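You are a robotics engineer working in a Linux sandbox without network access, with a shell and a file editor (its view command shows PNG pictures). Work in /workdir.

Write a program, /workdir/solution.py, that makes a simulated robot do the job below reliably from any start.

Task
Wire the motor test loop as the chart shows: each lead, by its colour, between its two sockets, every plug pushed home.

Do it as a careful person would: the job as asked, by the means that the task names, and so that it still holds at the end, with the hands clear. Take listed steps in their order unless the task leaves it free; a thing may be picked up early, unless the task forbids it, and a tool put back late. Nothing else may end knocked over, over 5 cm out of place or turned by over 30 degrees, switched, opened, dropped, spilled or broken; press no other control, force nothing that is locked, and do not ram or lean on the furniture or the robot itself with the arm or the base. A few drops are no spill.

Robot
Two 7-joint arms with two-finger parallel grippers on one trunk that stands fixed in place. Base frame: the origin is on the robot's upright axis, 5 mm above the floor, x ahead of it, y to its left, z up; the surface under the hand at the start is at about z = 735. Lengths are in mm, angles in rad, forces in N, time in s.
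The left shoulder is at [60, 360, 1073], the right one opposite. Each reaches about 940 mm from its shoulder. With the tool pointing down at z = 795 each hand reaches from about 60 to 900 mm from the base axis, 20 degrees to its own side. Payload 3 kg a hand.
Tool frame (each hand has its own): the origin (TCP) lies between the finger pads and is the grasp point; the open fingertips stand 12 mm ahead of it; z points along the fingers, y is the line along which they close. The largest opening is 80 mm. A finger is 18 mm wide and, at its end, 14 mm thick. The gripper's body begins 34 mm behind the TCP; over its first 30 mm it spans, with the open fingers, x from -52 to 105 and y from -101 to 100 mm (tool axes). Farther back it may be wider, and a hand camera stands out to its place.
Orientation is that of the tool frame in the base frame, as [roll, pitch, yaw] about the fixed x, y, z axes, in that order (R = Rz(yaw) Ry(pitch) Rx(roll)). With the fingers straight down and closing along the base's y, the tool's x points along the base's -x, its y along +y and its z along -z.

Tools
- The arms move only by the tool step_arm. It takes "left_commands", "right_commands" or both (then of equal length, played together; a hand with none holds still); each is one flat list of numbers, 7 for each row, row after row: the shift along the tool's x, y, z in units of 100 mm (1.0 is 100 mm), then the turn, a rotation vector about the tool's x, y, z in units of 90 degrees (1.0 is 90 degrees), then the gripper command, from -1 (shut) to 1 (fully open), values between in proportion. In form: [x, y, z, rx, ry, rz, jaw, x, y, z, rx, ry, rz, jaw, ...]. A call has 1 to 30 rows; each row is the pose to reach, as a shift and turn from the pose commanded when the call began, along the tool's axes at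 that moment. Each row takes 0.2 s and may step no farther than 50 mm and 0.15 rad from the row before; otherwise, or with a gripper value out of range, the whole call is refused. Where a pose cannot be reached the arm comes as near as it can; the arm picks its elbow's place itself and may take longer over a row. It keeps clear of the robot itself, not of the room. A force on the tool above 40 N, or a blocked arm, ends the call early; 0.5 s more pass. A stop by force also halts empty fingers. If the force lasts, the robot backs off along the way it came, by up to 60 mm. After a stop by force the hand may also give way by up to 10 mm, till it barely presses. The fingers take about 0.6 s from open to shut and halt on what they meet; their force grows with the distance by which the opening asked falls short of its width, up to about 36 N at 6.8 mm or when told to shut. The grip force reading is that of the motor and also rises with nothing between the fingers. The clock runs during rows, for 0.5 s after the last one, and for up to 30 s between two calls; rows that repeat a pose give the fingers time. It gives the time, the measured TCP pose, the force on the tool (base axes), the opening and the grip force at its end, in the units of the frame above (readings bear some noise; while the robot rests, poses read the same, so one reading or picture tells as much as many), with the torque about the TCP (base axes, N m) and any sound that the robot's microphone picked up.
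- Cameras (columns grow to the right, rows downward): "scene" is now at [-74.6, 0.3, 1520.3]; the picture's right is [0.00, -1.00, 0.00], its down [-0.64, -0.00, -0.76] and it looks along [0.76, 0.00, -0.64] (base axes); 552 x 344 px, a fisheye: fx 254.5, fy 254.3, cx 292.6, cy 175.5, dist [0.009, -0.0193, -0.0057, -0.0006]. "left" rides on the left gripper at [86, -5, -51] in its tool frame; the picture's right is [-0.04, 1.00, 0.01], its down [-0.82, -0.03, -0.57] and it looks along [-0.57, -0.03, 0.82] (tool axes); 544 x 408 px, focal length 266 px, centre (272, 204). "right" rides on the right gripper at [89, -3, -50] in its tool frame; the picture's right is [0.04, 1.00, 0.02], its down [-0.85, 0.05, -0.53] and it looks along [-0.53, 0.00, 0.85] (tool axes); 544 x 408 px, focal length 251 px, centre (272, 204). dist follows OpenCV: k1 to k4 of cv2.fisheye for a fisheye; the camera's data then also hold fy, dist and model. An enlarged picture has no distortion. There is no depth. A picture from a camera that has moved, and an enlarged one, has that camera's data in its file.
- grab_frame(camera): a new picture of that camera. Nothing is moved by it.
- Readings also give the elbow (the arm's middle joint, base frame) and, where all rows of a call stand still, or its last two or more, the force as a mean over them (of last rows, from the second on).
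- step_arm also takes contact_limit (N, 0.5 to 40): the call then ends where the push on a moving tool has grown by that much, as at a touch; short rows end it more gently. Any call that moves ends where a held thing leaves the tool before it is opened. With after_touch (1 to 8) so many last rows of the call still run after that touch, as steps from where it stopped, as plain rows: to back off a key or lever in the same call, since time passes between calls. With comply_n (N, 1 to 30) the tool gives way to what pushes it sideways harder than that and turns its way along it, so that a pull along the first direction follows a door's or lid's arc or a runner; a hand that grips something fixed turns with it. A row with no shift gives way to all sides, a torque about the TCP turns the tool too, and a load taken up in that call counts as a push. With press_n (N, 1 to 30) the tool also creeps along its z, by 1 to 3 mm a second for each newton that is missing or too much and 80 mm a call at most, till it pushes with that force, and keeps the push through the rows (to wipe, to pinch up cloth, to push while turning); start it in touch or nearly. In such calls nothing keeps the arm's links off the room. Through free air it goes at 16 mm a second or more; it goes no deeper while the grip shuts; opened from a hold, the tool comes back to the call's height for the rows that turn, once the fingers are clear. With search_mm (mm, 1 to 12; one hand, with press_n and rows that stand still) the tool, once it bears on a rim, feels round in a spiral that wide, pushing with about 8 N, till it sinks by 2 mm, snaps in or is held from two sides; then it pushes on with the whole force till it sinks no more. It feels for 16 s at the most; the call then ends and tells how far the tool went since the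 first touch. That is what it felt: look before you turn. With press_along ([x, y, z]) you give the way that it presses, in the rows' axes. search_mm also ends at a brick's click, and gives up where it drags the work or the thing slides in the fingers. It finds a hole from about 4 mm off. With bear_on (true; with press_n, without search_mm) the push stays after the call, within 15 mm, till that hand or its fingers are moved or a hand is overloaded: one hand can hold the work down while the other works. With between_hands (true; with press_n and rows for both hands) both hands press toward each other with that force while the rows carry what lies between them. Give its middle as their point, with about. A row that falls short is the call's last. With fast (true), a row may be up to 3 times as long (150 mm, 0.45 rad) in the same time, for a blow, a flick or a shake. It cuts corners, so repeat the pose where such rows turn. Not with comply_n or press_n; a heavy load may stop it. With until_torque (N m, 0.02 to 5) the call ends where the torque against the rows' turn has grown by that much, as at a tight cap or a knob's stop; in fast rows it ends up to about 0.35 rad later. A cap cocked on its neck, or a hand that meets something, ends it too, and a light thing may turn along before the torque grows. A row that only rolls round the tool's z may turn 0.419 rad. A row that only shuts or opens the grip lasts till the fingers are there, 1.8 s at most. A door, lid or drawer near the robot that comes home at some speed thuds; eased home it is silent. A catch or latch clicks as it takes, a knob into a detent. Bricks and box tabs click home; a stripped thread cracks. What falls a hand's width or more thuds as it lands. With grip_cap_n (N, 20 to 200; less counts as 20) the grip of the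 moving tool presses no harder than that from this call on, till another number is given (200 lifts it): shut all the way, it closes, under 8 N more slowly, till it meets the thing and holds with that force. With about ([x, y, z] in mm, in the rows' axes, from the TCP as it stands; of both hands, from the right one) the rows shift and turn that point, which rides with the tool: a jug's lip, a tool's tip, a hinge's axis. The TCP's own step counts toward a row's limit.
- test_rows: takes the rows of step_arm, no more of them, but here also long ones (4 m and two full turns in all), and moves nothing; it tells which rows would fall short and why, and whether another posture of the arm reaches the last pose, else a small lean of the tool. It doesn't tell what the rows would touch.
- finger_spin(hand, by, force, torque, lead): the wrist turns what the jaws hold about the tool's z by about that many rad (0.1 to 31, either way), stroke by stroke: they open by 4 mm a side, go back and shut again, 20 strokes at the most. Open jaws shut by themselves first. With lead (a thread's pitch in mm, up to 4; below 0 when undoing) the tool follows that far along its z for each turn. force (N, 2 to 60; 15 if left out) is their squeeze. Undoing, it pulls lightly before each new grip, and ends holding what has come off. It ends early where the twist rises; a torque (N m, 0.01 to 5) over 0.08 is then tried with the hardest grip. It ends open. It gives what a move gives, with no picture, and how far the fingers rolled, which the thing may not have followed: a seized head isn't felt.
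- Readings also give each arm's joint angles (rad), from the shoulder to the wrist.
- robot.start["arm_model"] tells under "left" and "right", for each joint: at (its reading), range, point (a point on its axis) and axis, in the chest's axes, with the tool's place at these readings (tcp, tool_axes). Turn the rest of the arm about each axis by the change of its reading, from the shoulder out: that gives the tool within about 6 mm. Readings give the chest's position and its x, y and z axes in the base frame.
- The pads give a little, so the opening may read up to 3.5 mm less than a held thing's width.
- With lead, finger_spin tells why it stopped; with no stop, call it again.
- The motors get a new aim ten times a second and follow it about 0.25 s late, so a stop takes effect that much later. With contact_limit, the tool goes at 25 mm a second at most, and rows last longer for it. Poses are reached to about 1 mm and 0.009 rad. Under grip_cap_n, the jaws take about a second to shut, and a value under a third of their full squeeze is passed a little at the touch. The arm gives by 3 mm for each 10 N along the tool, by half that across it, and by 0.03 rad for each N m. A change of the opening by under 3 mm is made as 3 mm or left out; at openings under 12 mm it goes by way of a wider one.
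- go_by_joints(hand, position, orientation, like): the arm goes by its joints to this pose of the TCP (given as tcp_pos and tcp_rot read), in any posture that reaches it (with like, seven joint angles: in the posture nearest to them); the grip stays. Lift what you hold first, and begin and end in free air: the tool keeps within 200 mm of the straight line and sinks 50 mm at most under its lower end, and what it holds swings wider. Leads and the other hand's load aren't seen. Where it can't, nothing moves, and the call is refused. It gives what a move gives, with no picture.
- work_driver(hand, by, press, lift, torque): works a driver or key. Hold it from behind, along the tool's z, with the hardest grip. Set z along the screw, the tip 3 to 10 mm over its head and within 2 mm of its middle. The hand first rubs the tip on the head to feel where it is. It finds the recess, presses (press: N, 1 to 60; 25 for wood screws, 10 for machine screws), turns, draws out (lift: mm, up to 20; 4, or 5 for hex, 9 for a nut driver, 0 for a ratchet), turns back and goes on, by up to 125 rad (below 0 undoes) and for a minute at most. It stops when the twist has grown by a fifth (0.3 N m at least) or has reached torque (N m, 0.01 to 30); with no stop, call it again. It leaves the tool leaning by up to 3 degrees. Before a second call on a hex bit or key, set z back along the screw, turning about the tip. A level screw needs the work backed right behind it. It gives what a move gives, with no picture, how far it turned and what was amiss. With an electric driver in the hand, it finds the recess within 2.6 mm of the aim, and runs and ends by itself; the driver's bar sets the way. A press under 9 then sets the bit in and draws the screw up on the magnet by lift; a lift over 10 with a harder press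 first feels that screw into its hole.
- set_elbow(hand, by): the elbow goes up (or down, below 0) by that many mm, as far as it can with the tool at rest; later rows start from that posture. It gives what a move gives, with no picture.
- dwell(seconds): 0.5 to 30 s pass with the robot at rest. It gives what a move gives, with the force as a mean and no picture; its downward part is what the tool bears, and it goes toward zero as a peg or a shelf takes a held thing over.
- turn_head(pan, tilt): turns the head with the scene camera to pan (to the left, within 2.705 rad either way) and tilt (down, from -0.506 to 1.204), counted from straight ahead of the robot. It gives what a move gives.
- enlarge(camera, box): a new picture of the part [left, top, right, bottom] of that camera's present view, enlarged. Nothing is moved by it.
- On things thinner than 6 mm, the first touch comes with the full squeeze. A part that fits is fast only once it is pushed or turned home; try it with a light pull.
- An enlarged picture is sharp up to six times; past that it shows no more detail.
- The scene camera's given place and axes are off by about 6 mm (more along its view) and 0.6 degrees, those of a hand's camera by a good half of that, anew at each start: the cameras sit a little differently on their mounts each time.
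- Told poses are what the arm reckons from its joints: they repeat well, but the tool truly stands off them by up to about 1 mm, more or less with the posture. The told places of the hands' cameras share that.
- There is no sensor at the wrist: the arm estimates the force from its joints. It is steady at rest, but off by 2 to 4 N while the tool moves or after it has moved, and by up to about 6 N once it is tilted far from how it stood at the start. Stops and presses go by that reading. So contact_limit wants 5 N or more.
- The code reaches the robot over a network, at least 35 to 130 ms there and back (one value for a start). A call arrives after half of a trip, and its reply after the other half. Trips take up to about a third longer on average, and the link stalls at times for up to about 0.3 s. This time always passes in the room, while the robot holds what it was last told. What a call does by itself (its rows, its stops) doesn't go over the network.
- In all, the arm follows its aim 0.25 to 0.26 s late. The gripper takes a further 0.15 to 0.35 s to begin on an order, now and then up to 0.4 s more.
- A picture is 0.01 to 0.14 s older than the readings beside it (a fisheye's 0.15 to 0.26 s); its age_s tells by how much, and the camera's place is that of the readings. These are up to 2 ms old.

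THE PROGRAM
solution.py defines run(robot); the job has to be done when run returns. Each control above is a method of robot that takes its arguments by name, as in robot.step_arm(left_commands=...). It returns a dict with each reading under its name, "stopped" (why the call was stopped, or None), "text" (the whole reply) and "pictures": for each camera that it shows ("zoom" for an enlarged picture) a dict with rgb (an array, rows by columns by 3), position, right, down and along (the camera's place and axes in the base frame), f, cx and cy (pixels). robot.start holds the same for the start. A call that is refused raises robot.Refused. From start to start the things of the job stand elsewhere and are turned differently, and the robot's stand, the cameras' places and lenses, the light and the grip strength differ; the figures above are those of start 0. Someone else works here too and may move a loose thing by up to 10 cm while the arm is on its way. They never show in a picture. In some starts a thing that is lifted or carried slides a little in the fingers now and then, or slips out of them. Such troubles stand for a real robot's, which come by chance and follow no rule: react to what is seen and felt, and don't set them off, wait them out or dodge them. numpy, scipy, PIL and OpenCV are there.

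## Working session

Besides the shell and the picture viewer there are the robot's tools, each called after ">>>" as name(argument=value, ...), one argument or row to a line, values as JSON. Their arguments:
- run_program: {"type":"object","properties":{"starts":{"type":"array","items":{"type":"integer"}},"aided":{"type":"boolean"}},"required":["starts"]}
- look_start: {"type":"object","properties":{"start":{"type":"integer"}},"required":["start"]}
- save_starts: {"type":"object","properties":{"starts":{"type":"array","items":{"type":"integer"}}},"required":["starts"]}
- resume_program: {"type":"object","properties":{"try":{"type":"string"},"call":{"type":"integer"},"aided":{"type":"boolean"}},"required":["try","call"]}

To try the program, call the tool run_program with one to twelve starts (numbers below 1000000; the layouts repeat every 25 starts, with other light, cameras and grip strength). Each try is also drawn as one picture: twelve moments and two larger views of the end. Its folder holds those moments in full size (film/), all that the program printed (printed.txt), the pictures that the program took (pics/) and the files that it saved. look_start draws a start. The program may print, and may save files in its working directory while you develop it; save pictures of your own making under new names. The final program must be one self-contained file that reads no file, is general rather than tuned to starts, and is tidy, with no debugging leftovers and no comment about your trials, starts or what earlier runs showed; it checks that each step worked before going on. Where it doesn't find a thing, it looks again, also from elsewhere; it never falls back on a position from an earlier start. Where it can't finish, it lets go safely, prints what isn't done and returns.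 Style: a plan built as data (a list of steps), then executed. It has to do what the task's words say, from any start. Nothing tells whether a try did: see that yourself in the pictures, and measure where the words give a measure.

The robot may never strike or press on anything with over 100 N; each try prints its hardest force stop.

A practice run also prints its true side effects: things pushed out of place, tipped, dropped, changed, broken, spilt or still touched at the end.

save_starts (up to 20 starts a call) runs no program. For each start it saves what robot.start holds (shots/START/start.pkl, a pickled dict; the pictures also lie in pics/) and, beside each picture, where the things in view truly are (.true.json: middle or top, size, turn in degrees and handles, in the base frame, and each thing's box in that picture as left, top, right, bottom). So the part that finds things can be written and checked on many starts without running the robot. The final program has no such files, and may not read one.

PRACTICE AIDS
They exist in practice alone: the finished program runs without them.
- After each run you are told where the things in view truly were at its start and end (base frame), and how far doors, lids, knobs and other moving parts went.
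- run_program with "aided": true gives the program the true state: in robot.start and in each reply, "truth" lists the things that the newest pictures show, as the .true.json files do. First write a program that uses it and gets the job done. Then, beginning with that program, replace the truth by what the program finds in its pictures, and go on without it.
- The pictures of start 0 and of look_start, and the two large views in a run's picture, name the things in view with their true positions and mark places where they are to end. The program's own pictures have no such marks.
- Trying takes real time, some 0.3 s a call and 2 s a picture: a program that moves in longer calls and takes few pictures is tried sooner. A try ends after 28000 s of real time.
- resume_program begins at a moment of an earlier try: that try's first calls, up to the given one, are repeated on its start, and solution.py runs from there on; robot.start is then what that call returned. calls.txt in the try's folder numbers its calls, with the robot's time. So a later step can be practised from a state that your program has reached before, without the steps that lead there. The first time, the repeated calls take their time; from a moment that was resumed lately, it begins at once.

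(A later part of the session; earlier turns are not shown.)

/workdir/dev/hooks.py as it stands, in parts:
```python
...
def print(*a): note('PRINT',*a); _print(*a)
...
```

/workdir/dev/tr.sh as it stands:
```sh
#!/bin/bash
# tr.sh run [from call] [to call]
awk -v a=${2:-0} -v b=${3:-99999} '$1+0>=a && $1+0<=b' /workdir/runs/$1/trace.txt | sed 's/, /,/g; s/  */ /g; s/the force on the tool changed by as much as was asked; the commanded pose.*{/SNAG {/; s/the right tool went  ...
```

>>> run_program(
  starts=[1,2,3,4,9,12,15,17],
  aided=true,
)

```text
start 1: the program ran to its end; ended at 930 s after 523 calls; force stops 6, the hardest at 82 N; side effects: none; picture: runs/020_start1/film.png
truly, at the start (base frame, mm): red test lead middle [726.0, 75.0, 738.0]; red plug middle [765.0, 310.0, 738.0], turned 2.0 degrees; red plug middle [652.0, -154.0, 738.0], turned 167.0 degrees; yellow test lead middle [606.0, -26.0, 735.0]; yellow plug middle [620.0, 200.0, 738.0], turned 150.0 degrees; yellow plug middle [522.0, -223.0, 738.0], turned -47.0 degrees; green test lead middle [715.0, -43.0, 737.0]; green plug middle [723.0, 201.0, 738.0], turned 0.0 degrees; green plug middle [692.0, -286.0, 738.0], turned 178.0 degrees; blue test lead middle [649.0, 32.0, 736.0]; blue plug middle [680.0, 272.0, 738.0], turned 166.0 degrees; blue plug middle [620.0, -208.0, 738.0], turned -12.0 degrees; black test lead middle [728.0, -118.0, 735.0]; black plug middle [756.0, 124.0, 738.0], turned 166.0 degrees; black plug middle [710.0, -360.0, 738.0], turned 2.0 degrees; orange fuse link middle [715.0, 345.0, 746.0], turned -86.0 degrees
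truly, at the end (base frame, mm): red test lead middle [674.0, 99.0, 744.0]; red plug middle [791.0, 37.0, 765.0], turned -97.0 degrees; yellow test lead middle [678.0, -56.0, 751.0]; yellow plug middle [766.0, -222.0, 765.0], turned -101.0 degrees; green test lead middle [647.0, -225.0, 752.0]; green plug middle [753.0, -351.0, 765.0], turned -75.0 degrees; green plug middle [770.0, -177.0, 765.0], turned -98.0 degrees; blue test lead middle [658.0, -208.0, 748.0]; blue plug middle [778.0, -92.0, 765.0], turned -93.0 degrees; blue plug middle [757.0, -306.0, 764.0], turned 88.0 degrees; black test lead middle [682.0, 92.0, 745.0]; black plug middle [783.0, -48.0, 765.0], turned -96.0 degrees; orange fuse link middle [715.0, 345.0, 746.0], turned -86.0 degrees; black dimmer knob middle [730.0, 408.0, 741.0], turned -72.0 degrees; brown spares box lid flap middle [635.0, -648.0, 734.0], turned to 0.0 degrees (shut 90.0, open 0.0); cream outlet module middle [776.0, 536.0, 751.0], turned -70.0 degrees
truly, parts that move: brown spares box lid flap turns from 90 (shut) to 0 (open) degrees: 0 at the start, 0 to 0 on the way, 0 at the end; brown spares box left lid wing turns from 90 (shut) to 0 (open) degrees: 0 at the start, 0 to 0 on the way, 0 at the end; brown spares box lid turns from 90 (shut) to 0 (open) degrees: 0 at the start, 0 to 0 on the way, 0 at the end; brown spares box right lid wing turns from 90 (shut) to 0 (open) degrees: 0 at the start, 0 to 0 on the way, 0 at the end
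blue lead: it is caught on something; trying again
All leads are connected.

start 2: the program ran to its end; ended at 850 s after 467 calls; force stops 7, the hardest at 86 N; side effects: none; picture: runs/020_start2/film.png
truly, at the start (base frame, mm): red test lead middle [698.0, -26.0, 737.0]; red plug middle [705.0, 203.0, 739.0], turned -20.0 degrees; red plug middle [591.0, -221.0, 738.0], turned 133.0 degrees; yellow test lead middle [542.0, -65.0, 735.0]; yellow plug middle [529.0, 154.0, 739.0], turned 14.0 degrees; yellow plug middle [482.0, -286.0, 739.0], turned -56.0 degrees; green test lead middle [668.0, -123.0, 737.0]; green plug middle [756.0, 102.0, 738.0], turned -21.0 degrees; green plug middle [556.0, -323.0, 739.0], turned 149.0 degrees; blue test lead middle [562.0, -111.0, 735.0]; blue plug middle [625.0, 119.0, 739.0], turned 131.0 degrees; blue plug middle [523.0, -343.0, 739.0], turned 116.0 degrees; black test lead middle [635.0, -118.0, 736.0]; black plug middle [663.0, 97.0, 739.0], turned -175.0 degrees; black plug middle [618.0, -332.0, 738.0], turned -44.0 degrees; black dimmer knob middle [795.0, 324.0, 741.0], turned -136.0 degrees
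truly, at the end (base frame, mm): red test lead middle [669.0, 29.0, 745.0]; red plug middle [776.0, -28.0, 767.0], turned -102.0 degrees; red plug middle [803.0, 99.0, 767.0], turned -108.0 degrees; yellow test lead middle [653.0, -120.0, 747.0]; yellow plug middle [787.0, 19.0, 767.0], turned -102.0 degrees; yellow plug middle [719.0, -281.0, 767.0], turned 80.0 degrees; green test lead middle [594.0, -288.0, 750.0]; green plug middle [690.0, -408.0, 767.0], turned -103.0 degrees; green plug middle [730.0, -235.0, 767.0], turned -103.0 degrees; blue test lead middle [609.0, -224.0, 748.0]; blue plug middle [701.0, -361.0, 767.0], turned 84.0 degrees; blue plug middle [748.0, -154.0, 767.0], turned 78.0 degrees; black test lead middle [680.0, 44.0, 745.0]; black plug middle [816.0, 146.0, 767.0], turned 77.0 degrees; black plug middle [758.0, -108.0, 767.0], turned 81.0 degrees; brown spares box lid flap middle [540.0, -687.0, 735.0], turned to 0.0 degrees (shut 90.0, open 0.0)
truly, parts that move: brown spares box lid flap turns from 90 (shut) to 0 (open) degrees: 0 at the start, 0 to 0 on the way, 0 at the end; brown spares box lid turns from 90 (shut) to 0 (open) degrees: 0 at the start, 0 to 0 on the way, 0 at the end; brown spares box left lid wing turns from 90 (shut) to 0 (open) degrees: 0 at the start, 0 to 0 on the way, 0 at the end; brown spares box right lid wing turns from 90 (shut) to 0 (open) degrees: 0 at the start, 0 to 0 on the way, 0 at the end
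All leads are connected.

start 3: the program ran to its end; ended at 869 s after 474 calls; force stops 8, the hardest at 83 N; side effects: none; picture: runs/020_start3/film.png
truly, at the start (base frame, mm): red test lead middle [690.0, 88.0, 740.0]; red plug middle [776.0, 287.0, 742.0], turned 113.0 degrees; red plug middle [633.0, -145.0, 742.0], turned 167.0 degrees; yellow test lead middle [571.0, 88.0, 739.0]; yellow plug middle [591.0, 315.0, 742.0], turned -38.0 degrees; yellow plug middle [536.0, -127.0, 742.0], turned 134.0 degrees; green test lead middle [714.0, -60.0, 739.0]; green plug middle [796.0, 160.0, 743.0], turned -7.0 degrees; green plug middle [711.0, -281.0, 743.0], turned -138.0 degrees; blue test lead middle [615.0, 25.0, 739.0]; blue plug middle [689.0, 244.0, 742.0], turned 145.0 degrees; blue plug middle [584.0, -209.0, 742.0], turned -27.0 degrees; black test lead middle [667.0, -105.0, 739.0]; black plug middle [698.0, 137.0, 742.0], turned 141.0 degrees; black plug middle [639.0, -347.0, 742.0], turned -3.0 degrees; black dimmer knob middle [704.0, 454.0, 745.0], turned -59.0 degrees
truly, at the end (base frame, mm): red test lead middle [673.0, 111.0, 749.0]; red plug middle [796.0, 191.0, 770.0], turned 85.0 degrees; yellow test lead middle [670.0, -31.0, 751.0]; yellow plug middle [756.0, -196.0, 770.0], turned -98.0 degrees; green test lead middle [642.0, -200.0, 749.0]; green plug middle [743.0, -326.0, 770.0], turned -94.0 degrees; green plug middle [761.0, -150.0, 770.0], turned -97.0 degrees; blue test lead middle [640.0, -162.0, 750.0]; blue plug middle [770.0, -67.0, 770.0], turned -94.0 degrees; blue plug middle [748.0, -279.0, 770.0], turned -100.0 degrees; black test lead middle [690.0, 135.0, 752.0]; black plug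 middle [774.0, -20.0, 770.0], turned -98.0 degrees; black dimmer knob middle [704.0, 454.0, 745.0], turned -59.0 degrees; brown spares box lid flap middle [627.0, -621.0, 739.0], turned to 0.0 degrees (shut 90.0, open 0.0); orange fuse link middle [765.0, 440.0, 750.0], turned -63.0 degrees; cream outlet module middle [750.0, 563.0, 754.0], turned -134.0 degrees
truly, parts that move: brown spares box lid flap turns from 90 (shut) to 0 (open) degrees: 0 at the start, 0 to 0 on the way, 0 at the end; brown spares box left lid wing turns from 90 (shut) to 0 (open) degrees: 0 at the start, 0 to 0 on the way, 0 at the end; brown spares box lid turns from 90 (shut) to 0 (open) degrees: 0 at the start, 0 to 0 on the way, 0 at the end; brown spares box right lid wing turns from 90 (shut) to 0 (open) degrees: 0 at the start, 0 to 0 on the way, 0 at the end
All leads are connected.

start 4: the program ran to its end; ended at 821 s after 445 calls; force stops 8, the hardest at 95 N; side effects: none; picture: runs/020_start4/film.png
truly, at the start (base frame, mm): red test lead middle [623.0, 292.0, 743.0]; red plug middle [580.0, 531.0, 746.0], turned 93.0 degrees; red plug middle [667.0, 54.0, 746.0], turned -174.0 degrees; yellow test lead middle [569.0, 49.0, 744.0]; yellow plug middle [495.0, 256.0, 746.0], turned -35.0 degrees; yellow plug middle [644.0, -162.0, 746.0], turned 158.0 degrees; green test lead middle [686.0, 151.0, 743.0]; green plug middle [644.0, 374.0, 746.0], turned -26.0 degrees; green plug middle [674.0, -66.0, 746.0], turned 169.0 degrees; blue test lead middle [585.0, 157.0, 743.0]; blue plug middle [557.0, 397.0, 746.0], turned 177.0 degrees; blue plug middle [644.0, -77.0, 746.0], turned 14.0 degrees; black test lead middle [754.0, 151.0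, 743.0]; black plug middle [715.0, 388.0, 746.0], turned 179.0 degrees; black plug middle [781.0, -87.0, 746.0], turned -168.0 degrees; orange fuse link middle [598.0, 596.0, 755.0], turned -95.0 degrees
truly, at the end (base frame, mm): red test lead middle [608.0, 309.0, 753.0]; red plug middle [707.0, 417.0, 773.0], turned -81.0 degrees; yellow test lead middle [662.0, 155.0, 754.0]; yellow plug middle [794.0, 37.0, 773.0], turned -80.0 degrees; green test lead middle [719.0, -58.0, 753.0]; green plug middle [823.0, -90.0, 773.0], turned -81.0 degrees; blue test lead middle [675.0, 30.0, 752.0]; blue plug middle [813.0, -46.0, 773.0], turned 104.0 degrees; black test lead middle [618.0, 305.0, 754.0]; black plug middle [697.0, 460.0, 773.0], turned -163.0 degrees; black plug middle [755.0, 207.0, 773.0], turned -76.0 degrees; orange fuse link middle [598.0, 596.0, 755.0], turned -95.0 degrees; brown spares box left lid wing middle [728.0, -517.0, 743.0], turned to 0.0 degrees (shut 90.0, open 0.0); white switch module middle [674.0, 637.0, 759.0], turned -98.0 degrees; black dimmer knob middle [616.0, 666.0, 750.0], turned -40.0 degrees; brown spares box left back ear middle [740.0, -616.0, 743.0], turned to 0.0 degrees (shut 90.0, open 0.0)
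truly, parts that move: brown spares box left lid wing turns from 90 (shut) to 0 (open) degrees: 0 at the start, 0 to 0 on the way, 0 at the end; brown spares box left back ear turns from 90 (shut) to 0 (open) degrees: 0 at the start, 0 to 0 on the way, 0 at the end; brown spares box lid flap turns from 90 (shut) to 0 (open) degrees: 0 at the start, 0 to 0 on the way, 0 at the end; brown spares box lid turns from 90 (shut) to 0 (open) degrees: 0 at the start, 0 to 0 on the way, 0 at the end; brown spares box right lid wing turns from 90 (shut) to 0 (open) degrees: 0 at the start, 0 to 0 on the way, 0 at the end
All leads are connected.

start 9: the program ran to its end; ended at 976 s after 533 calls; force stops 5, the hardest at 82 N; side effects: none; picture: runs/020_start9/film.png
truly, at the start (base frame, mm): red test lead middle [695.0, 247.0, 739.0]; red plug middle [652.0, 483.0, 741.0], turned -173.0 degrees; red plug middle [818.0, 67.0, 742.0], turned 70.0 degrees; yellow test lead middle [507.0, 155.0, 738.0]; yellow plug middle [522.0, 387.0, 741.0], turned -14.0 degrees; yellow plug middle [595.0, -59.0, 741.0], turned -145.0 degrees; green test lead middle [671.0, 225.0, 739.0]; green plug middle [604.0, 436.0, 741.0], turned 13.0 degrees; green plug middle [743.0, 29.0, 741.0], turned 165.0 degrees; blue test lead middle [665.0, 34.0, 738.0]; blue plug middle [564.0, 242.0, 741.0], turned 32.0 degrees; blue plug middle [691.0, -199.0, 741.0], turned 117.0 degrees; black test lead middle [702.0, 131.0, 740.0]; black plug middle [694.0, 370.0, 741.0], turned 178.0 degrees; black plug middle [740.0, -101.0, 741.0], turned -14.0 degrees; orange fuse link middle [571.0, 569.0, 748.0], turned -73.0 degrees
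truly, at the end (base frame, mm): red test lead middle [617.0, 255.0, 746.0]; red plug middle [740.0, 235.0, 768.0], turned -79.0 degrees; yellow test lead middle [655.0, 112.0, 751.0]; yellow plug middle [733.0, 280.0, 768.0], turned 98.0 degrees; yellow plug middle [781.0, -21.0, 768.0], turned 97.0 degrees; green test lead middle [669.0, -56.0, 747.0]; green plug middle [802.0, -150.0, 768.0], turned 101.0 degrees; blue test lead middle [660.0, -21.0, 748.0]; blue plug middle [794.0, -106.0, 768.0], turned 101.0 degrees; black test lead middle [627.0, 249.0, 749.0]; black plug middle [713.0, 408.0, 768.0], turned 100.0 degrees; orange fuse link middle [571.0, 569.0, 748.0], turned -73.0 degrees; brown spares box left lid wing middle [678.0, -570.0, 737.0], turned to 0.0 degrees (shut 90.0, open 0.0); cream outlet module middle [589.0, 695.0, 753.0], turned -131.0 degrees; brown spares box lid flap middle [763.0, -467.0, 737.0], turned to 0.0 degrees (shut 90.0, open 0.0); red indicator module middle [664.0, 670.0, 752.0], turned -60.0 degrees
truly, parts that move: brown spares box lid flap turns from 90 (shut) to 0 (open) degrees: 0 at the start, 0 to 0 on the way, 0 at the end; brown spares box lid turns from 90 (shut) to 0 (open) degrees: 0 at the start, 0 to 0 on the way, 0 at the end; brown spares box left lid wing turns from 90 (shut) to 0 (open) degrees: 0 at the start, 0 to 0 on the way, 0 at the end; brown spares box right lid wing turns from 90 (shut) to 0 (open) degrees: 0 at the start, 0 to 0 on the way, 0 at the end; brown spares box left back ear turns from 90 (shut) to 0 (open) degrees: 0 at the start, 0 to 0 on the way, 0 at the end
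red lead: it is caught on something; trying again
All leads are connected.

start 12: the program ran to its end; ended at 996 s after 553 calls; force stops 3, the hardest at 85 N; side effects: none; picture: runs/020_start12/film.png
truly, at the start (base frame, mm): red test lead middle [681.0, 68.0, 744.0]; red plug middle [698.0, 277.0, 747.0], turned 26.0 degrees; red plug middle [664.0, -152.0, 747.0], turned -154.0 degrees; yellow test lead middle [504.0, -36.0, 743.0]; yellow plug middle [594.0, 185.0, 747.0], turned -28.0 degrees; yellow plug middle [528.0, -243.0, 747.0], turned -119.0 degrees; green test lead middle [765.0, 80.0, 744.0]; green plug middle [789.0, 322.0, 747.0], turned -3.0 degrees; green plug middle [737.0, -163.0, 747.0], turned 172.0 degrees; blue test lead middle [618.0, -11.0, 744.0]; blue plug middle [630.0, 233.0, 747.0], turned -1.0 degrees; blue plug middle [604.0, -254.0, 747.0], turned 2.0 degrees; black test lead middle [728.0, -4.0, 744.0]; black plug middle [775.0, 235.0, 747.0], turned 164.0 degrees; black plug middle [684.0, -241.0, 747.0], turned -16.0 degrees; black dimmer knob middle [704.0, 460.0, 750.0], turned -52.0 degrees
truly, at the end (base frame, mm): red test lead middle [681.0, 118.0, 761.0]; red plug middle [792.0, 212.0, 774.0], turned -95.0 degrees; yellow test lead middle [672.0, -16.0, 754.0]; yellow plug middle [764.0, -177.0, 774.0], turned -95.0 degrees; green test lead middle [645.0, -193.0, 753.0]; green plug middle [754.0, -306.0, 774.0], turned -90.0 degrees; green plug middle [765.0, -130.0, 774.0], turned 90.0 degrees; blue test lead middle [648.0, -136.0, 755.0]; blue plug middle [758.0, -260.0, 774.0], turned -90.0 degrees; blue plug middle [773.0, -47.0, 774.0], turned -98.0 degrees; black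 test lead middle [679.0, 147.0, 754.0]; black plug middle [777.0, -1.0, 774.0], turned -95.0 degrees; black dimmer knob middle [704.0, 460.0, 750.0], turned -52.0 degrees; brown spares box lid flap middle [646.0, -605.0, 743.0], turned to 0.0 degrees (shut 90.0, open 0.0); cream outlet module middle [739.0, 569.0, 758.0], turned -145.0 degrees; brown spares box left lid wing middle [540.0, -686.0, 743.0], turned to 0.0 degrees (shut 90.0, open 0.0)
truly, parts that move: brown spares box lid flap turns from 90 (shut) to 0 (open) degrees: 0 at the start, 0 to 0 on the way, 0 at the end; brown spares box left lid wing turns from 90 (shut) to 0 (open) degrees: 0 at the start, 0 to 0 on the way, 0 at the end; brown spares box lid turns from 90 (shut) to 0 (open) degrees: 0 at the start, 0 to 0 on the way, 0 at the end; brown spares box right lid wing turns from 90 (shut) to 0 (open) degrees: 0 at the start, 0 to 0 on the way, 0 at the end
green lead: seen from close by, it cannot be taken there; trying again
red lead: seen from close by, it cannot be taken there; trying again
red lead: seen from close by, it cannot be taken there; trying again
All leads are connected.

start 15: the program ran to its end; ended at 971 s after 536 calls; force stops 7, the hardest at 68 N; side effects: none; picture: runs/020_start15/film.png
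truly, at the start (base frame, mm): red test lead middle [614.0, 283.0, 748.0]; red plug middle [516.0, 505.0, 750.0], turned -156.0 degrees; red plug middle [666.0, 60.0, 750.0], turned -18.0 degrees; yellow test lead middle [516.0, 301.0, 747.0]; yellow plug middle [429.0, 512.0, 750.0], turned 40.0 degrees; yellow plug middle [526.0, 62.0, 750.0], turned -170.0 degrees; green test lead middle [656.0, 238.0, 748.0]; green plug middle [611.0, 461.0, 750.0], turned 158.0 degrees; green plug middle [725.0, 15.0, 750.0], turned -5.0 degrees; blue test lead middle [638.0, 290.0, 748.0]; blue plug middle [616.0, 516.0, 750.0], turned -143.0 degrees; blue plug middle [617.0, 79.0, 750.0], turned -61.0 degrees; black test lead middle [744.0, 151.0, 747.0]; black plug middle [686.0, 389.0, 750.0], turned -168.0 degrees; black plug middle [805.0, -85.0, 750.0], turned 18.0 degrees; orange fuse link middle [558.0, 623.0, 757.0], turned -47.0 degrees
truly, at the end (base frame, mm): red test lead middle [585.0, 346.0, 759.0]; red plug middle [717.0, 328.0, 779.0], turned -74.0 degrees; red plug middle [685.0, 454.0, 779.0], turned -78.0 degrees; yellow test lead middle [646.0, 192.0, 759.0]; yellow plug middle [705.0, 374.0, 779.0], turned 107.0 degrees; green test lead middle [673.0, 28.0, 756.0]; green plug middle [813.0, -50.0, 779.0], turned 104.0 degrees; green plug middle [769.0, 122.0, 779.0], turned 105.0 degrees; blue test lead middle [659.0, 79.0, 759.0]; blue plug middle [801.0, -4.0, 779.0], turned 104.0 degrees; black test lead middle [597.0, 345.0, 759.0]; black plug middle [737.0, 248.0, 779.0], turned -76.0 degrees; black plug middle [674.0, 500.0, 779.0], turned -76.0 degrees; orange fuse link middle [558.0, 623.0, 757.0], turned -47.0 degrees; brown spares box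 left lid wing middle [730.0, -477.0, 746.0], turned to 0.0 degrees (shut 90.0, open 0.0); black dimmer knob middle [596.0, 677.0, 753.0], turned -99.0 degrees
truly, parts that move: brown spares box left lid wing turns from 90 (shut) to 0 (open) degrees: 0 at the start, 0 to 0 on the way, 0 at the end; brown spares box left back ear turns from 90 (shut) to 0 (open) degrees: 0 at the start, 0 to 0 on the way, 0 at the end; brown spares box lid flap turns from 90 (shut) to 0 (open) degrees: 0 at the start, 0 to 0 on the way, 0 at the end; brown spares box lid turns from 90 (shut) to 0 (open) degrees: 0 at the start, 0 to 0 on the way, 0 at the end; brown spares box right lid wing turns from 90 (shut) to 0 (open) degrees: 0 at the start, 0 to 0 on the way, 0 at the end
All leads are connected.

start 17: the program ran to its end; ended at 994 s after 540 calls; force stops 5, the hardest at 72 N; side effects: none; picture: runs/020_start17/film.png
truly, at the start (base frame, mm): red test lead middle [666.0, 154.0, 747.0]; red plug middle [631.0, 340.0, 749.0], turned -104.0 degrees; red plug middle [639.0, -55.0, 749.0], turned -138.0 degrees; yellow test lead middle [566.0, 141.0, 746.0]; yellow plug middle [506.0, 344.0, 749.0], turned 59.0 degrees; yellow plug middle [545.0, -82.0, 749.0], turned -146.0 degrees; green test lead middle [744.0, 231.0, 746.0]; green plug middle [663.0, 455.0, 749.0], turned 30.0 degrees; green plug middle [781.0, -9.0, 749.0], turned -170.0 degrees; blue test lead middle [674.0, 107.0, 746.0]; blue plug middle [583.0, 327.0, 749.0], turned 22.0 degrees; blue plug middle [715.0, -109.0, 749.0], turned -26.0 degrees; black test lead middle [727.0, 42.0, 746.0]; black plug middle [658.0, 276.0, 749.0], turned -166.0 degrees; black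 plug middle [798.0, -191.0, 749.0], turned 22.0 degrees; orange fuse link middle [685.0, 529.0, 757.0], turned -110.0 degrees
truly, at the end (base frame, mm): red test lead middle [628.0, 252.0, 760.0]; red plug middle [748.0, 231.0, 776.0], turned -82.0 degrees; red plug middle [729.0, 360.0, 776.0], turned -83.0 degrees; yellow test lead middle [660.0, 113.0, 757.0]; yellow plug middle [784.0, -26.0, 776.0], turned -84.0 degrees; green test lead middle [668.0, -65.0, 758.0]; green plug middle [801.0, -155.0, 776.0], turned -83.0 degrees; blue test lead middle [665.0, -34.0, 759.0]; blue plug middle [796.0, -110.0, 776.0], turned -81.0 degrees; black test lead middle [631.0, 255.0, 756.0]; black plug middle [723.0, 405.0, 776.0], turned 100.0 degrees; orange fuse link middle [685.0, 529.0, 757.0], turned -110.0 degrees; black dimmer knob middle [620.0, 615.0, 751.0], turned -52.0 degrees; brown spares box left lid wing middle [673.0, -572.0, 745.0], turned to 0.0 degrees (shut 90.0, open 0.0); white switch module middle [739.0, 583.0, 761.0], turned -74.0 degrees; brown spares box lid flap middle [760.0, -471.0, 745.0], turned to 0.0 degrees (shut 90.0, open 0.0)
truly, parts that move: brown spares box left lid wing turns from 90 (shut) to 0 (open) degrees: 0 at the start, 0 to 0 on the way, 0 at the end; brown spares box lid flap turns from 90 (shut) to 0 (open) degrees: 0 at the start, 0 to 0 on the way, 0 at the end; brown spares box lid turns from 90 (shut) to 0 (open) degrees: 0 at the start, 0 to 0 on the way, 0 at the end; brown spares box right lid wing turns from 90 (shut) to 0 (open) degrees: 0 at the start, 0 to 0 on the way, 0 at the end; brown spares box left back ear turns from 90 (shut) to 0 (open) degrees: 0 at the start, 0 to 0 on the way, 0 at the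 end
All leads are connected.
```

```bash
cd /workdir; for r in 4 2; do dev/tr.sh 020_start$r | grep -B1 -A1 "passed its limit" | cut -c1-175 | head -24; done; grep -h "passed its limit" runs/020_*/trace.txt | sed 's/.*reply \([0-9]*\).*limit at \([0-9]*\) N.*/\1:\2/' | tr '\n' ' '
```

```text
177 324 insert p45 1 nose 0.5 [[-9.7,-0.4,0.1],[-4.4,0.8,1.1],[2.7,-0.1,0.1]]
178 326 reply 1 (left hand): the force on the tool passed its limit at 53 N (the readings are from after the {} [-2.0,-1.7,1.3] 19.2
181 329 seat p46 3 True 1.5 [[-11,108,31,90]]
--
206 366 insert p52 1 nose 0.2 [[-6.0,0.4,0.4],[1.4,-0.2,-0.5]]
207 368 reply 1 (left hand): the force on the tool passed its limit at 61 N (the readings are from after the {} [-4.5,-1.6,2.1] 19.2
210 372 seat p53 1 True 1.0 [[-11,238,30,91]]
--
237 435 insert p59 1 nose 1.5 [[-5.6,0.0,-0.5],[6.4,-0.0,-0.9]]
238 437 reply 1 (left hand): the force on the tool passed its limit at 45 N (the readings are from after the {} [-0.7,0.7,2.9] 19.2
241 440 seat p60 6 True 1.8 [[-10,-108,31,90],[-125,-17,4,90]]
--
267 501 insert p66 1 nose 0.5 [[-8.1,0.1,0.1],[-3.7,1.0,-0.1],[1.2,0.7,-0.3]]
268 503 reply 1 (right hand): the force on the tool passed its limit at 64 N (the readings are from after the {} [-0.6,-0.6,1.0] 19.2
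271 506 seat p67 9 True 1.5 [[-10,-108,31,90],[-10,-282,30,91]]
--
299 571 insert p73 1 nose -0.5 [[-6.9,0.1,0.1],[0.6,-0.1,-0.5]]
300 572 reply 1 (left hand): the force on the tool passed its limit at 49 N (the readings are from after the {} [-1.1,-1.2,-0.5] 19.2
303 575 seat p74 2 True 1.5 [[-10,153,31,90]]
--
353 645 insert p84 1 nose -0.5 [[-4.2,-0.1,-0.4],[2.2,-0.6,-0.8]]
354 647 reply 1 (left hand): the force on the tool passed its limit at 95 N (the readings are from after the {} [-2.8,0.5,0.8] 18.9
357 650 seat p85 7 True 2.0 [[-10,-152,30,91]]
--
 90 156 PUSH HOME 3 6.49999999999992
 93 161 reply 1 (left hand): the force on the tool passed its limit at 48 N (the readings are from after the {} [-2.2,0.3,3.3] 0.9
 93 161 took rise 0.4 op 0.9 grip 42
--
197 372 insert p48 1 nose -1.7 [[-10.5,0.4,0.4],[-8.1,0.2,-0.0],[-6.5,0.2,-0.9],[-0.3,0.2,-2.6]]
198 373 reply 1 (left hand): the force on the tool passed its limit at 75 N (the readings are from after the {} [-0.6,-1.1,1.2] 18.7
201 376 seat p49 0 True -0.2 [[-11,285,33,90],[-167,6,5,90]]
--
226 412 insert p55 1 nose 0.2 [[-5.8,0.5,0.0],[0.1,0.7,-0.2]]
227 414 reply 1 (right hand): the force on the tool passed its limit at 40 N (the readings are from after the {} [-4.9,1.4,1.3] 18.5
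230 417 seat p56 4 True -0.5 [[-11,285,33,90],[-11,25,33,91]]
--
258 481 insert p62 1 nose -0.7 [[-6.4,0.3,-0.2],[0.3,0.2,-0.3]]
259 483 reply 1 (right hand): the force on the tool passed its limit at 74 N (the readings are from after the {} [-3.1,1.7,0.7] 19.4
262 486 seat p63 7 True -0.2 [[-11,-153,33,90]]
--
287 524 insert p69 1 nose -0.7 [[-6.5,-0.3,-0.2],[-0.2,-0.2,-0.1]]
288 526 reply 1 (left hand): the force on the tool passed its limit at 55 N (the readings are from after the {} [-1.7,-1.8,1.8] 18.7
291 529 seat p70 2 True -1.0 [[-11,154,33,90]]
--
342 624 insert p80 1 nose 0.5 [[-6.4,0.5,-0.5],[0.2,0.8,-0.5]]
343 626 reply 1 (right hand): the force on the tool passed its limit at 86 N (the readings are from after the {} [-3.1,0.6,-1.3] 18.7
346 629 seat p81 6 True 0.0 [[-131,-230,5,90],[-10,-106,33,90]]
--
1:40 1:82 1:40 1:56 1:65 1:40 1:52 1:73 1:85 1:40 1:43 1:50 1:60 1:68 1:57 1:54 1:72 1:42 1:51 1:40 1:40 1:48 1:75 1:40 1:74 1:55 1:86 1:40 1:40 1:83 1:40 1:44 1:81 1:72 1:51 1:65 1:53 1:61 1:45 1:64 1:49 1:95 1:55 1:50 1:72 1:69 1:51 1:80 1:82 
```

```bash
cd /workdir && for r in 2 4 9; do dev/tr.sh 020_start$r | grep -B1 -A5 "PUSH HOME" | grep -v "==\| saw\| do p" | sed 's/the force on the tool passed its limit at/STOP/; s/(the readings are from after the//' | cut -c1-130 | head -16; echo; done
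cat > solution.py <<'E'
import numpy as np
from scipy.spatial.transform import Rotation as Ro
np.set_printoptions(precision=1,suppress=True)
def run(robot):
    r=robot.start; h='left' if r['left_tcp_pos'][2]<r['right_tcp_pos'][2] else 'right'
    R=Ro.from_euler('xyz',r[h+'_tcp_rot']).as_matrix(); p0=np.array(r[h+'_tcp_pos']); i=R[:,2]*[1,1,0]; i/=np.linalg.norm(i); U=np.array([0,0,1.]); B=np.array([i,np.cross(U,i),U])
    print(B@r[h+'_wrist_force'],r['stopped'])
    def go(tag,d=(0,0,0),n=6,j=-1,**k):
        if 'press_n' in k: k['press_along']=list(i@R)
        q=robot.step_arm(**{h+'_commands':[0,0,0,0,0,0,j]*n},**k)
        print(tag,'%.1f'%q['clock'],B@(q[h+'_tcp_pos']-p0),B@q[h+'_wrist_force'],q.get('heard',''),(q['stopped'] or '')[25:90])
    go('rest',n=3); go('ease',n=8,press_n=4); go('rest',n=3); go('open',n=1,j=-0.52)
E
```

```text
 86 151 insert p27 0 nose -0.3 [[-6.6,0.3,-0.3],[-6.5,0.3,-0.2]]
 90 156 PUSH HOME 3 6.49999999999992
 93 161 reply 1 (left hand): STOP 48 N  {} [-2.2,0.3,3.3] 0.9
 93 161 took rise 0.4 op 0.9 grip 42
 98 169 PUSH HOME 3 5.99999999999992
101 174 took rise 0.4 op 9.5 grip 42
102 177 reply {'heard': 'snap'} [-28.4,7.7,4.7] 9.5
106 182 seat p30 3 True -0.8 [[-11,106,32,92],[-206,307,5,90]]
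--
132 238 insert p36 0 nose -1.2 [[-9.9,0.8,-1.2],[-2.2,1.9,-0.7],[-2.3,1.5,-0.6]]
136 243 PUSH HOME 1 2.2500000000000093
139 248 took rise 0.2 op 0.0 grip 33
144 256 seat p38 1 True -2.0 [[-11,106,33,90],[-13,237,33,91]]

100 180 insert p29 0 nose 2.3 [[-5.2,-0.2,0.5],[-4.7,-0.1,0.2]]
104 185 PUSH HOME 4 3.0000000000000155
107 190 took rise -0.3 op 8.7 grip 26
108 193 reply {'heard': 'snap'} [-28.4,1.3,2.5] 9.3
112 198 seat p31 4 True 1.5 [[-211,357,4,90],[-10,23,31,90]]
--
137 235 insert p37 0 nose -1.0 [[-6.0,-0.2,1.1],[-5.7,-0.2,1.1]]
141 240 PUSH HOME 0 4.249999999999988
144 245 took rise -0.1 op 8.4 grip 26
145 248 reply {'heard': 'snap'} [-20.0,-3.9,4.1] 9.0
149 253 seat p39 0 True 1.0 [[-11,282,31,90],[-10,23,31,90]]

136 246 insert p35 0 nose 0.3 [[-12.0,-0.9,0.6],[-3.9,-1.4,1.8],[-3.9,-1.6,1.9]]
140 251 PUSH HOME 3 2.999999999999926
143 256 took rise 0.1 op 1.8 grip 28
148 264 PUSH HOME 3 3.24999999999997
151 269 took rise 0.1 op 9.3 grip 28
152 272 reply {'heard': 'snap'} [-31.3,6.3,4.6] 9.3
153 274 reply 1 (left hand): STOP 72 N  {} [-0.5,0.3,-1.8] 19.2
156 277 seat p38 3 True 1.3 [[-10,107,32,90]]
--
206 357 insert p48 0 nose 0.2 [[-12.5,-0.4,-0.9],[-6.1,0.3,0.6],[-5.6,0.2,0.2]]
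210 362 PUSH HOME 1 4.999999999999945
213 367 took rise -0.4 op 8.7 grip 28
214 370 reply {'heard': 'snap'} [-27.0,-0.7,3.0] 9.3
218 376 seat p50 1 True 2.0 [[-10,107,32,90],[-10,237,32,91]]
--
392 720 insert p88 0 nose 0.3 [[-7.1,-0.2,-0.2],[-1.2,0.1,-1.4]]
```

>>> resume_program(
  try="020_start2",
  call=197,
)

```text
start 2: the program ran to its end; ended at 377 s after 4 calls; force stops 1, the hardest at 48 N; side effects: the hand isn't clear of tl black lead a; picture: runs/021_start2/film.png
truly, at the start (base frame, mm): red test lead middle [698.0, -26.0, 737.0]; red plug middle [705.0, 203.0, 739.0], turned -20.0 degrees; red plug middle [591.0, -221.0, 738.0], turned 133.0 degrees; yellow test lead middle [542.0, -65.0, 735.0]; yellow plug middle [529.0, 154.0, 739.0], turned 14.0 degrees; yellow plug middle [482.0, -286.0, 739.0], turned -56.0 degrees; green test lead middle [668.0, -123.0, 737.0]; green plug middle [756.0, 102.0, 738.0], turned -21.0 degrees; green plug middle [556.0, -323.0, 739.0], turned 149.0 degrees; blue test lead middle [562.0, -111.0, 735.0]; blue plug middle [625.0, 119.0, 739.0], turned 131.0 degrees; blue plug middle [523.0, -343.0, 739.0], turned 116.0 degrees; black test lead middle [635.0, -118.0, 736.0]; black plug middle [663.0, 97.0, 739.0], turned -175.0 degrees; black plug middle [618.0, -332.0, 738.0], turned -44.0 degrees; black dimmer knob middle [795.0, 324.0, 741.0], turned -136.0 degrees
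truly, at the end (base frame, mm): red test lead middle [667.0, 62.0, 748.0]; red plug middle [776.0, -28.0, 767.0], turned -103.0 degrees; red plug middle [803.0, 100.0, 767.0], turned -109.0 degrees; yellow test lead middle [552.0, -67.0, 736.0]; yellow plug middle [636.0, 152.0, 739.0], turned -78.0 degrees; yellow plug middle [482.0, -287.0, 739.0], turned -55.0 degrees; green test lead middle [664.0, -116.0, 738.0]; green plug middle [755.0, 110.0, 739.0], turned -29.0 degrees; green plug middle [555.0, -322.0, 739.0], turned 150.0 degrees; blue test lead middle [562.0, -111.0, 735.0]; blue plug middle [641.0, 113.0, 739.0], turned 149.0 degrees; blue plug middle [523.0, -345.0, 739.0], turned -26.0 degrees; black test lead middle [630.0, 92.0, 740.0]; black plug middle [816.0, 146.0, 767.0], turned 75.0 degrees; black plug middle [602.0, -91.0, 739.0], turned 19.0 degrees; blue usb module middle [944.0, 260.0, 747.0], turned -156.0 degrees
truly, parts that move: brown spares box lid flap turns from 90 (shut) to 0 (open) degrees: 0 at the start, 0 to 0 on the way, 0 at the end
[-26.1   1.    8. ] None
rest 372.7 [0. 0. 0.] [-26.1   1.2   8.2]  
ease 374.9 [ 0.   0.  -0.1] [-5.2  0.9  3.6]  
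rest 376.1 [ 0.   0.  -0.1] [-5.5  1.1  4.1]  
open 377.5 [-0.1  0.1 -0.2] [-0.7 -0.2  1.1]
```

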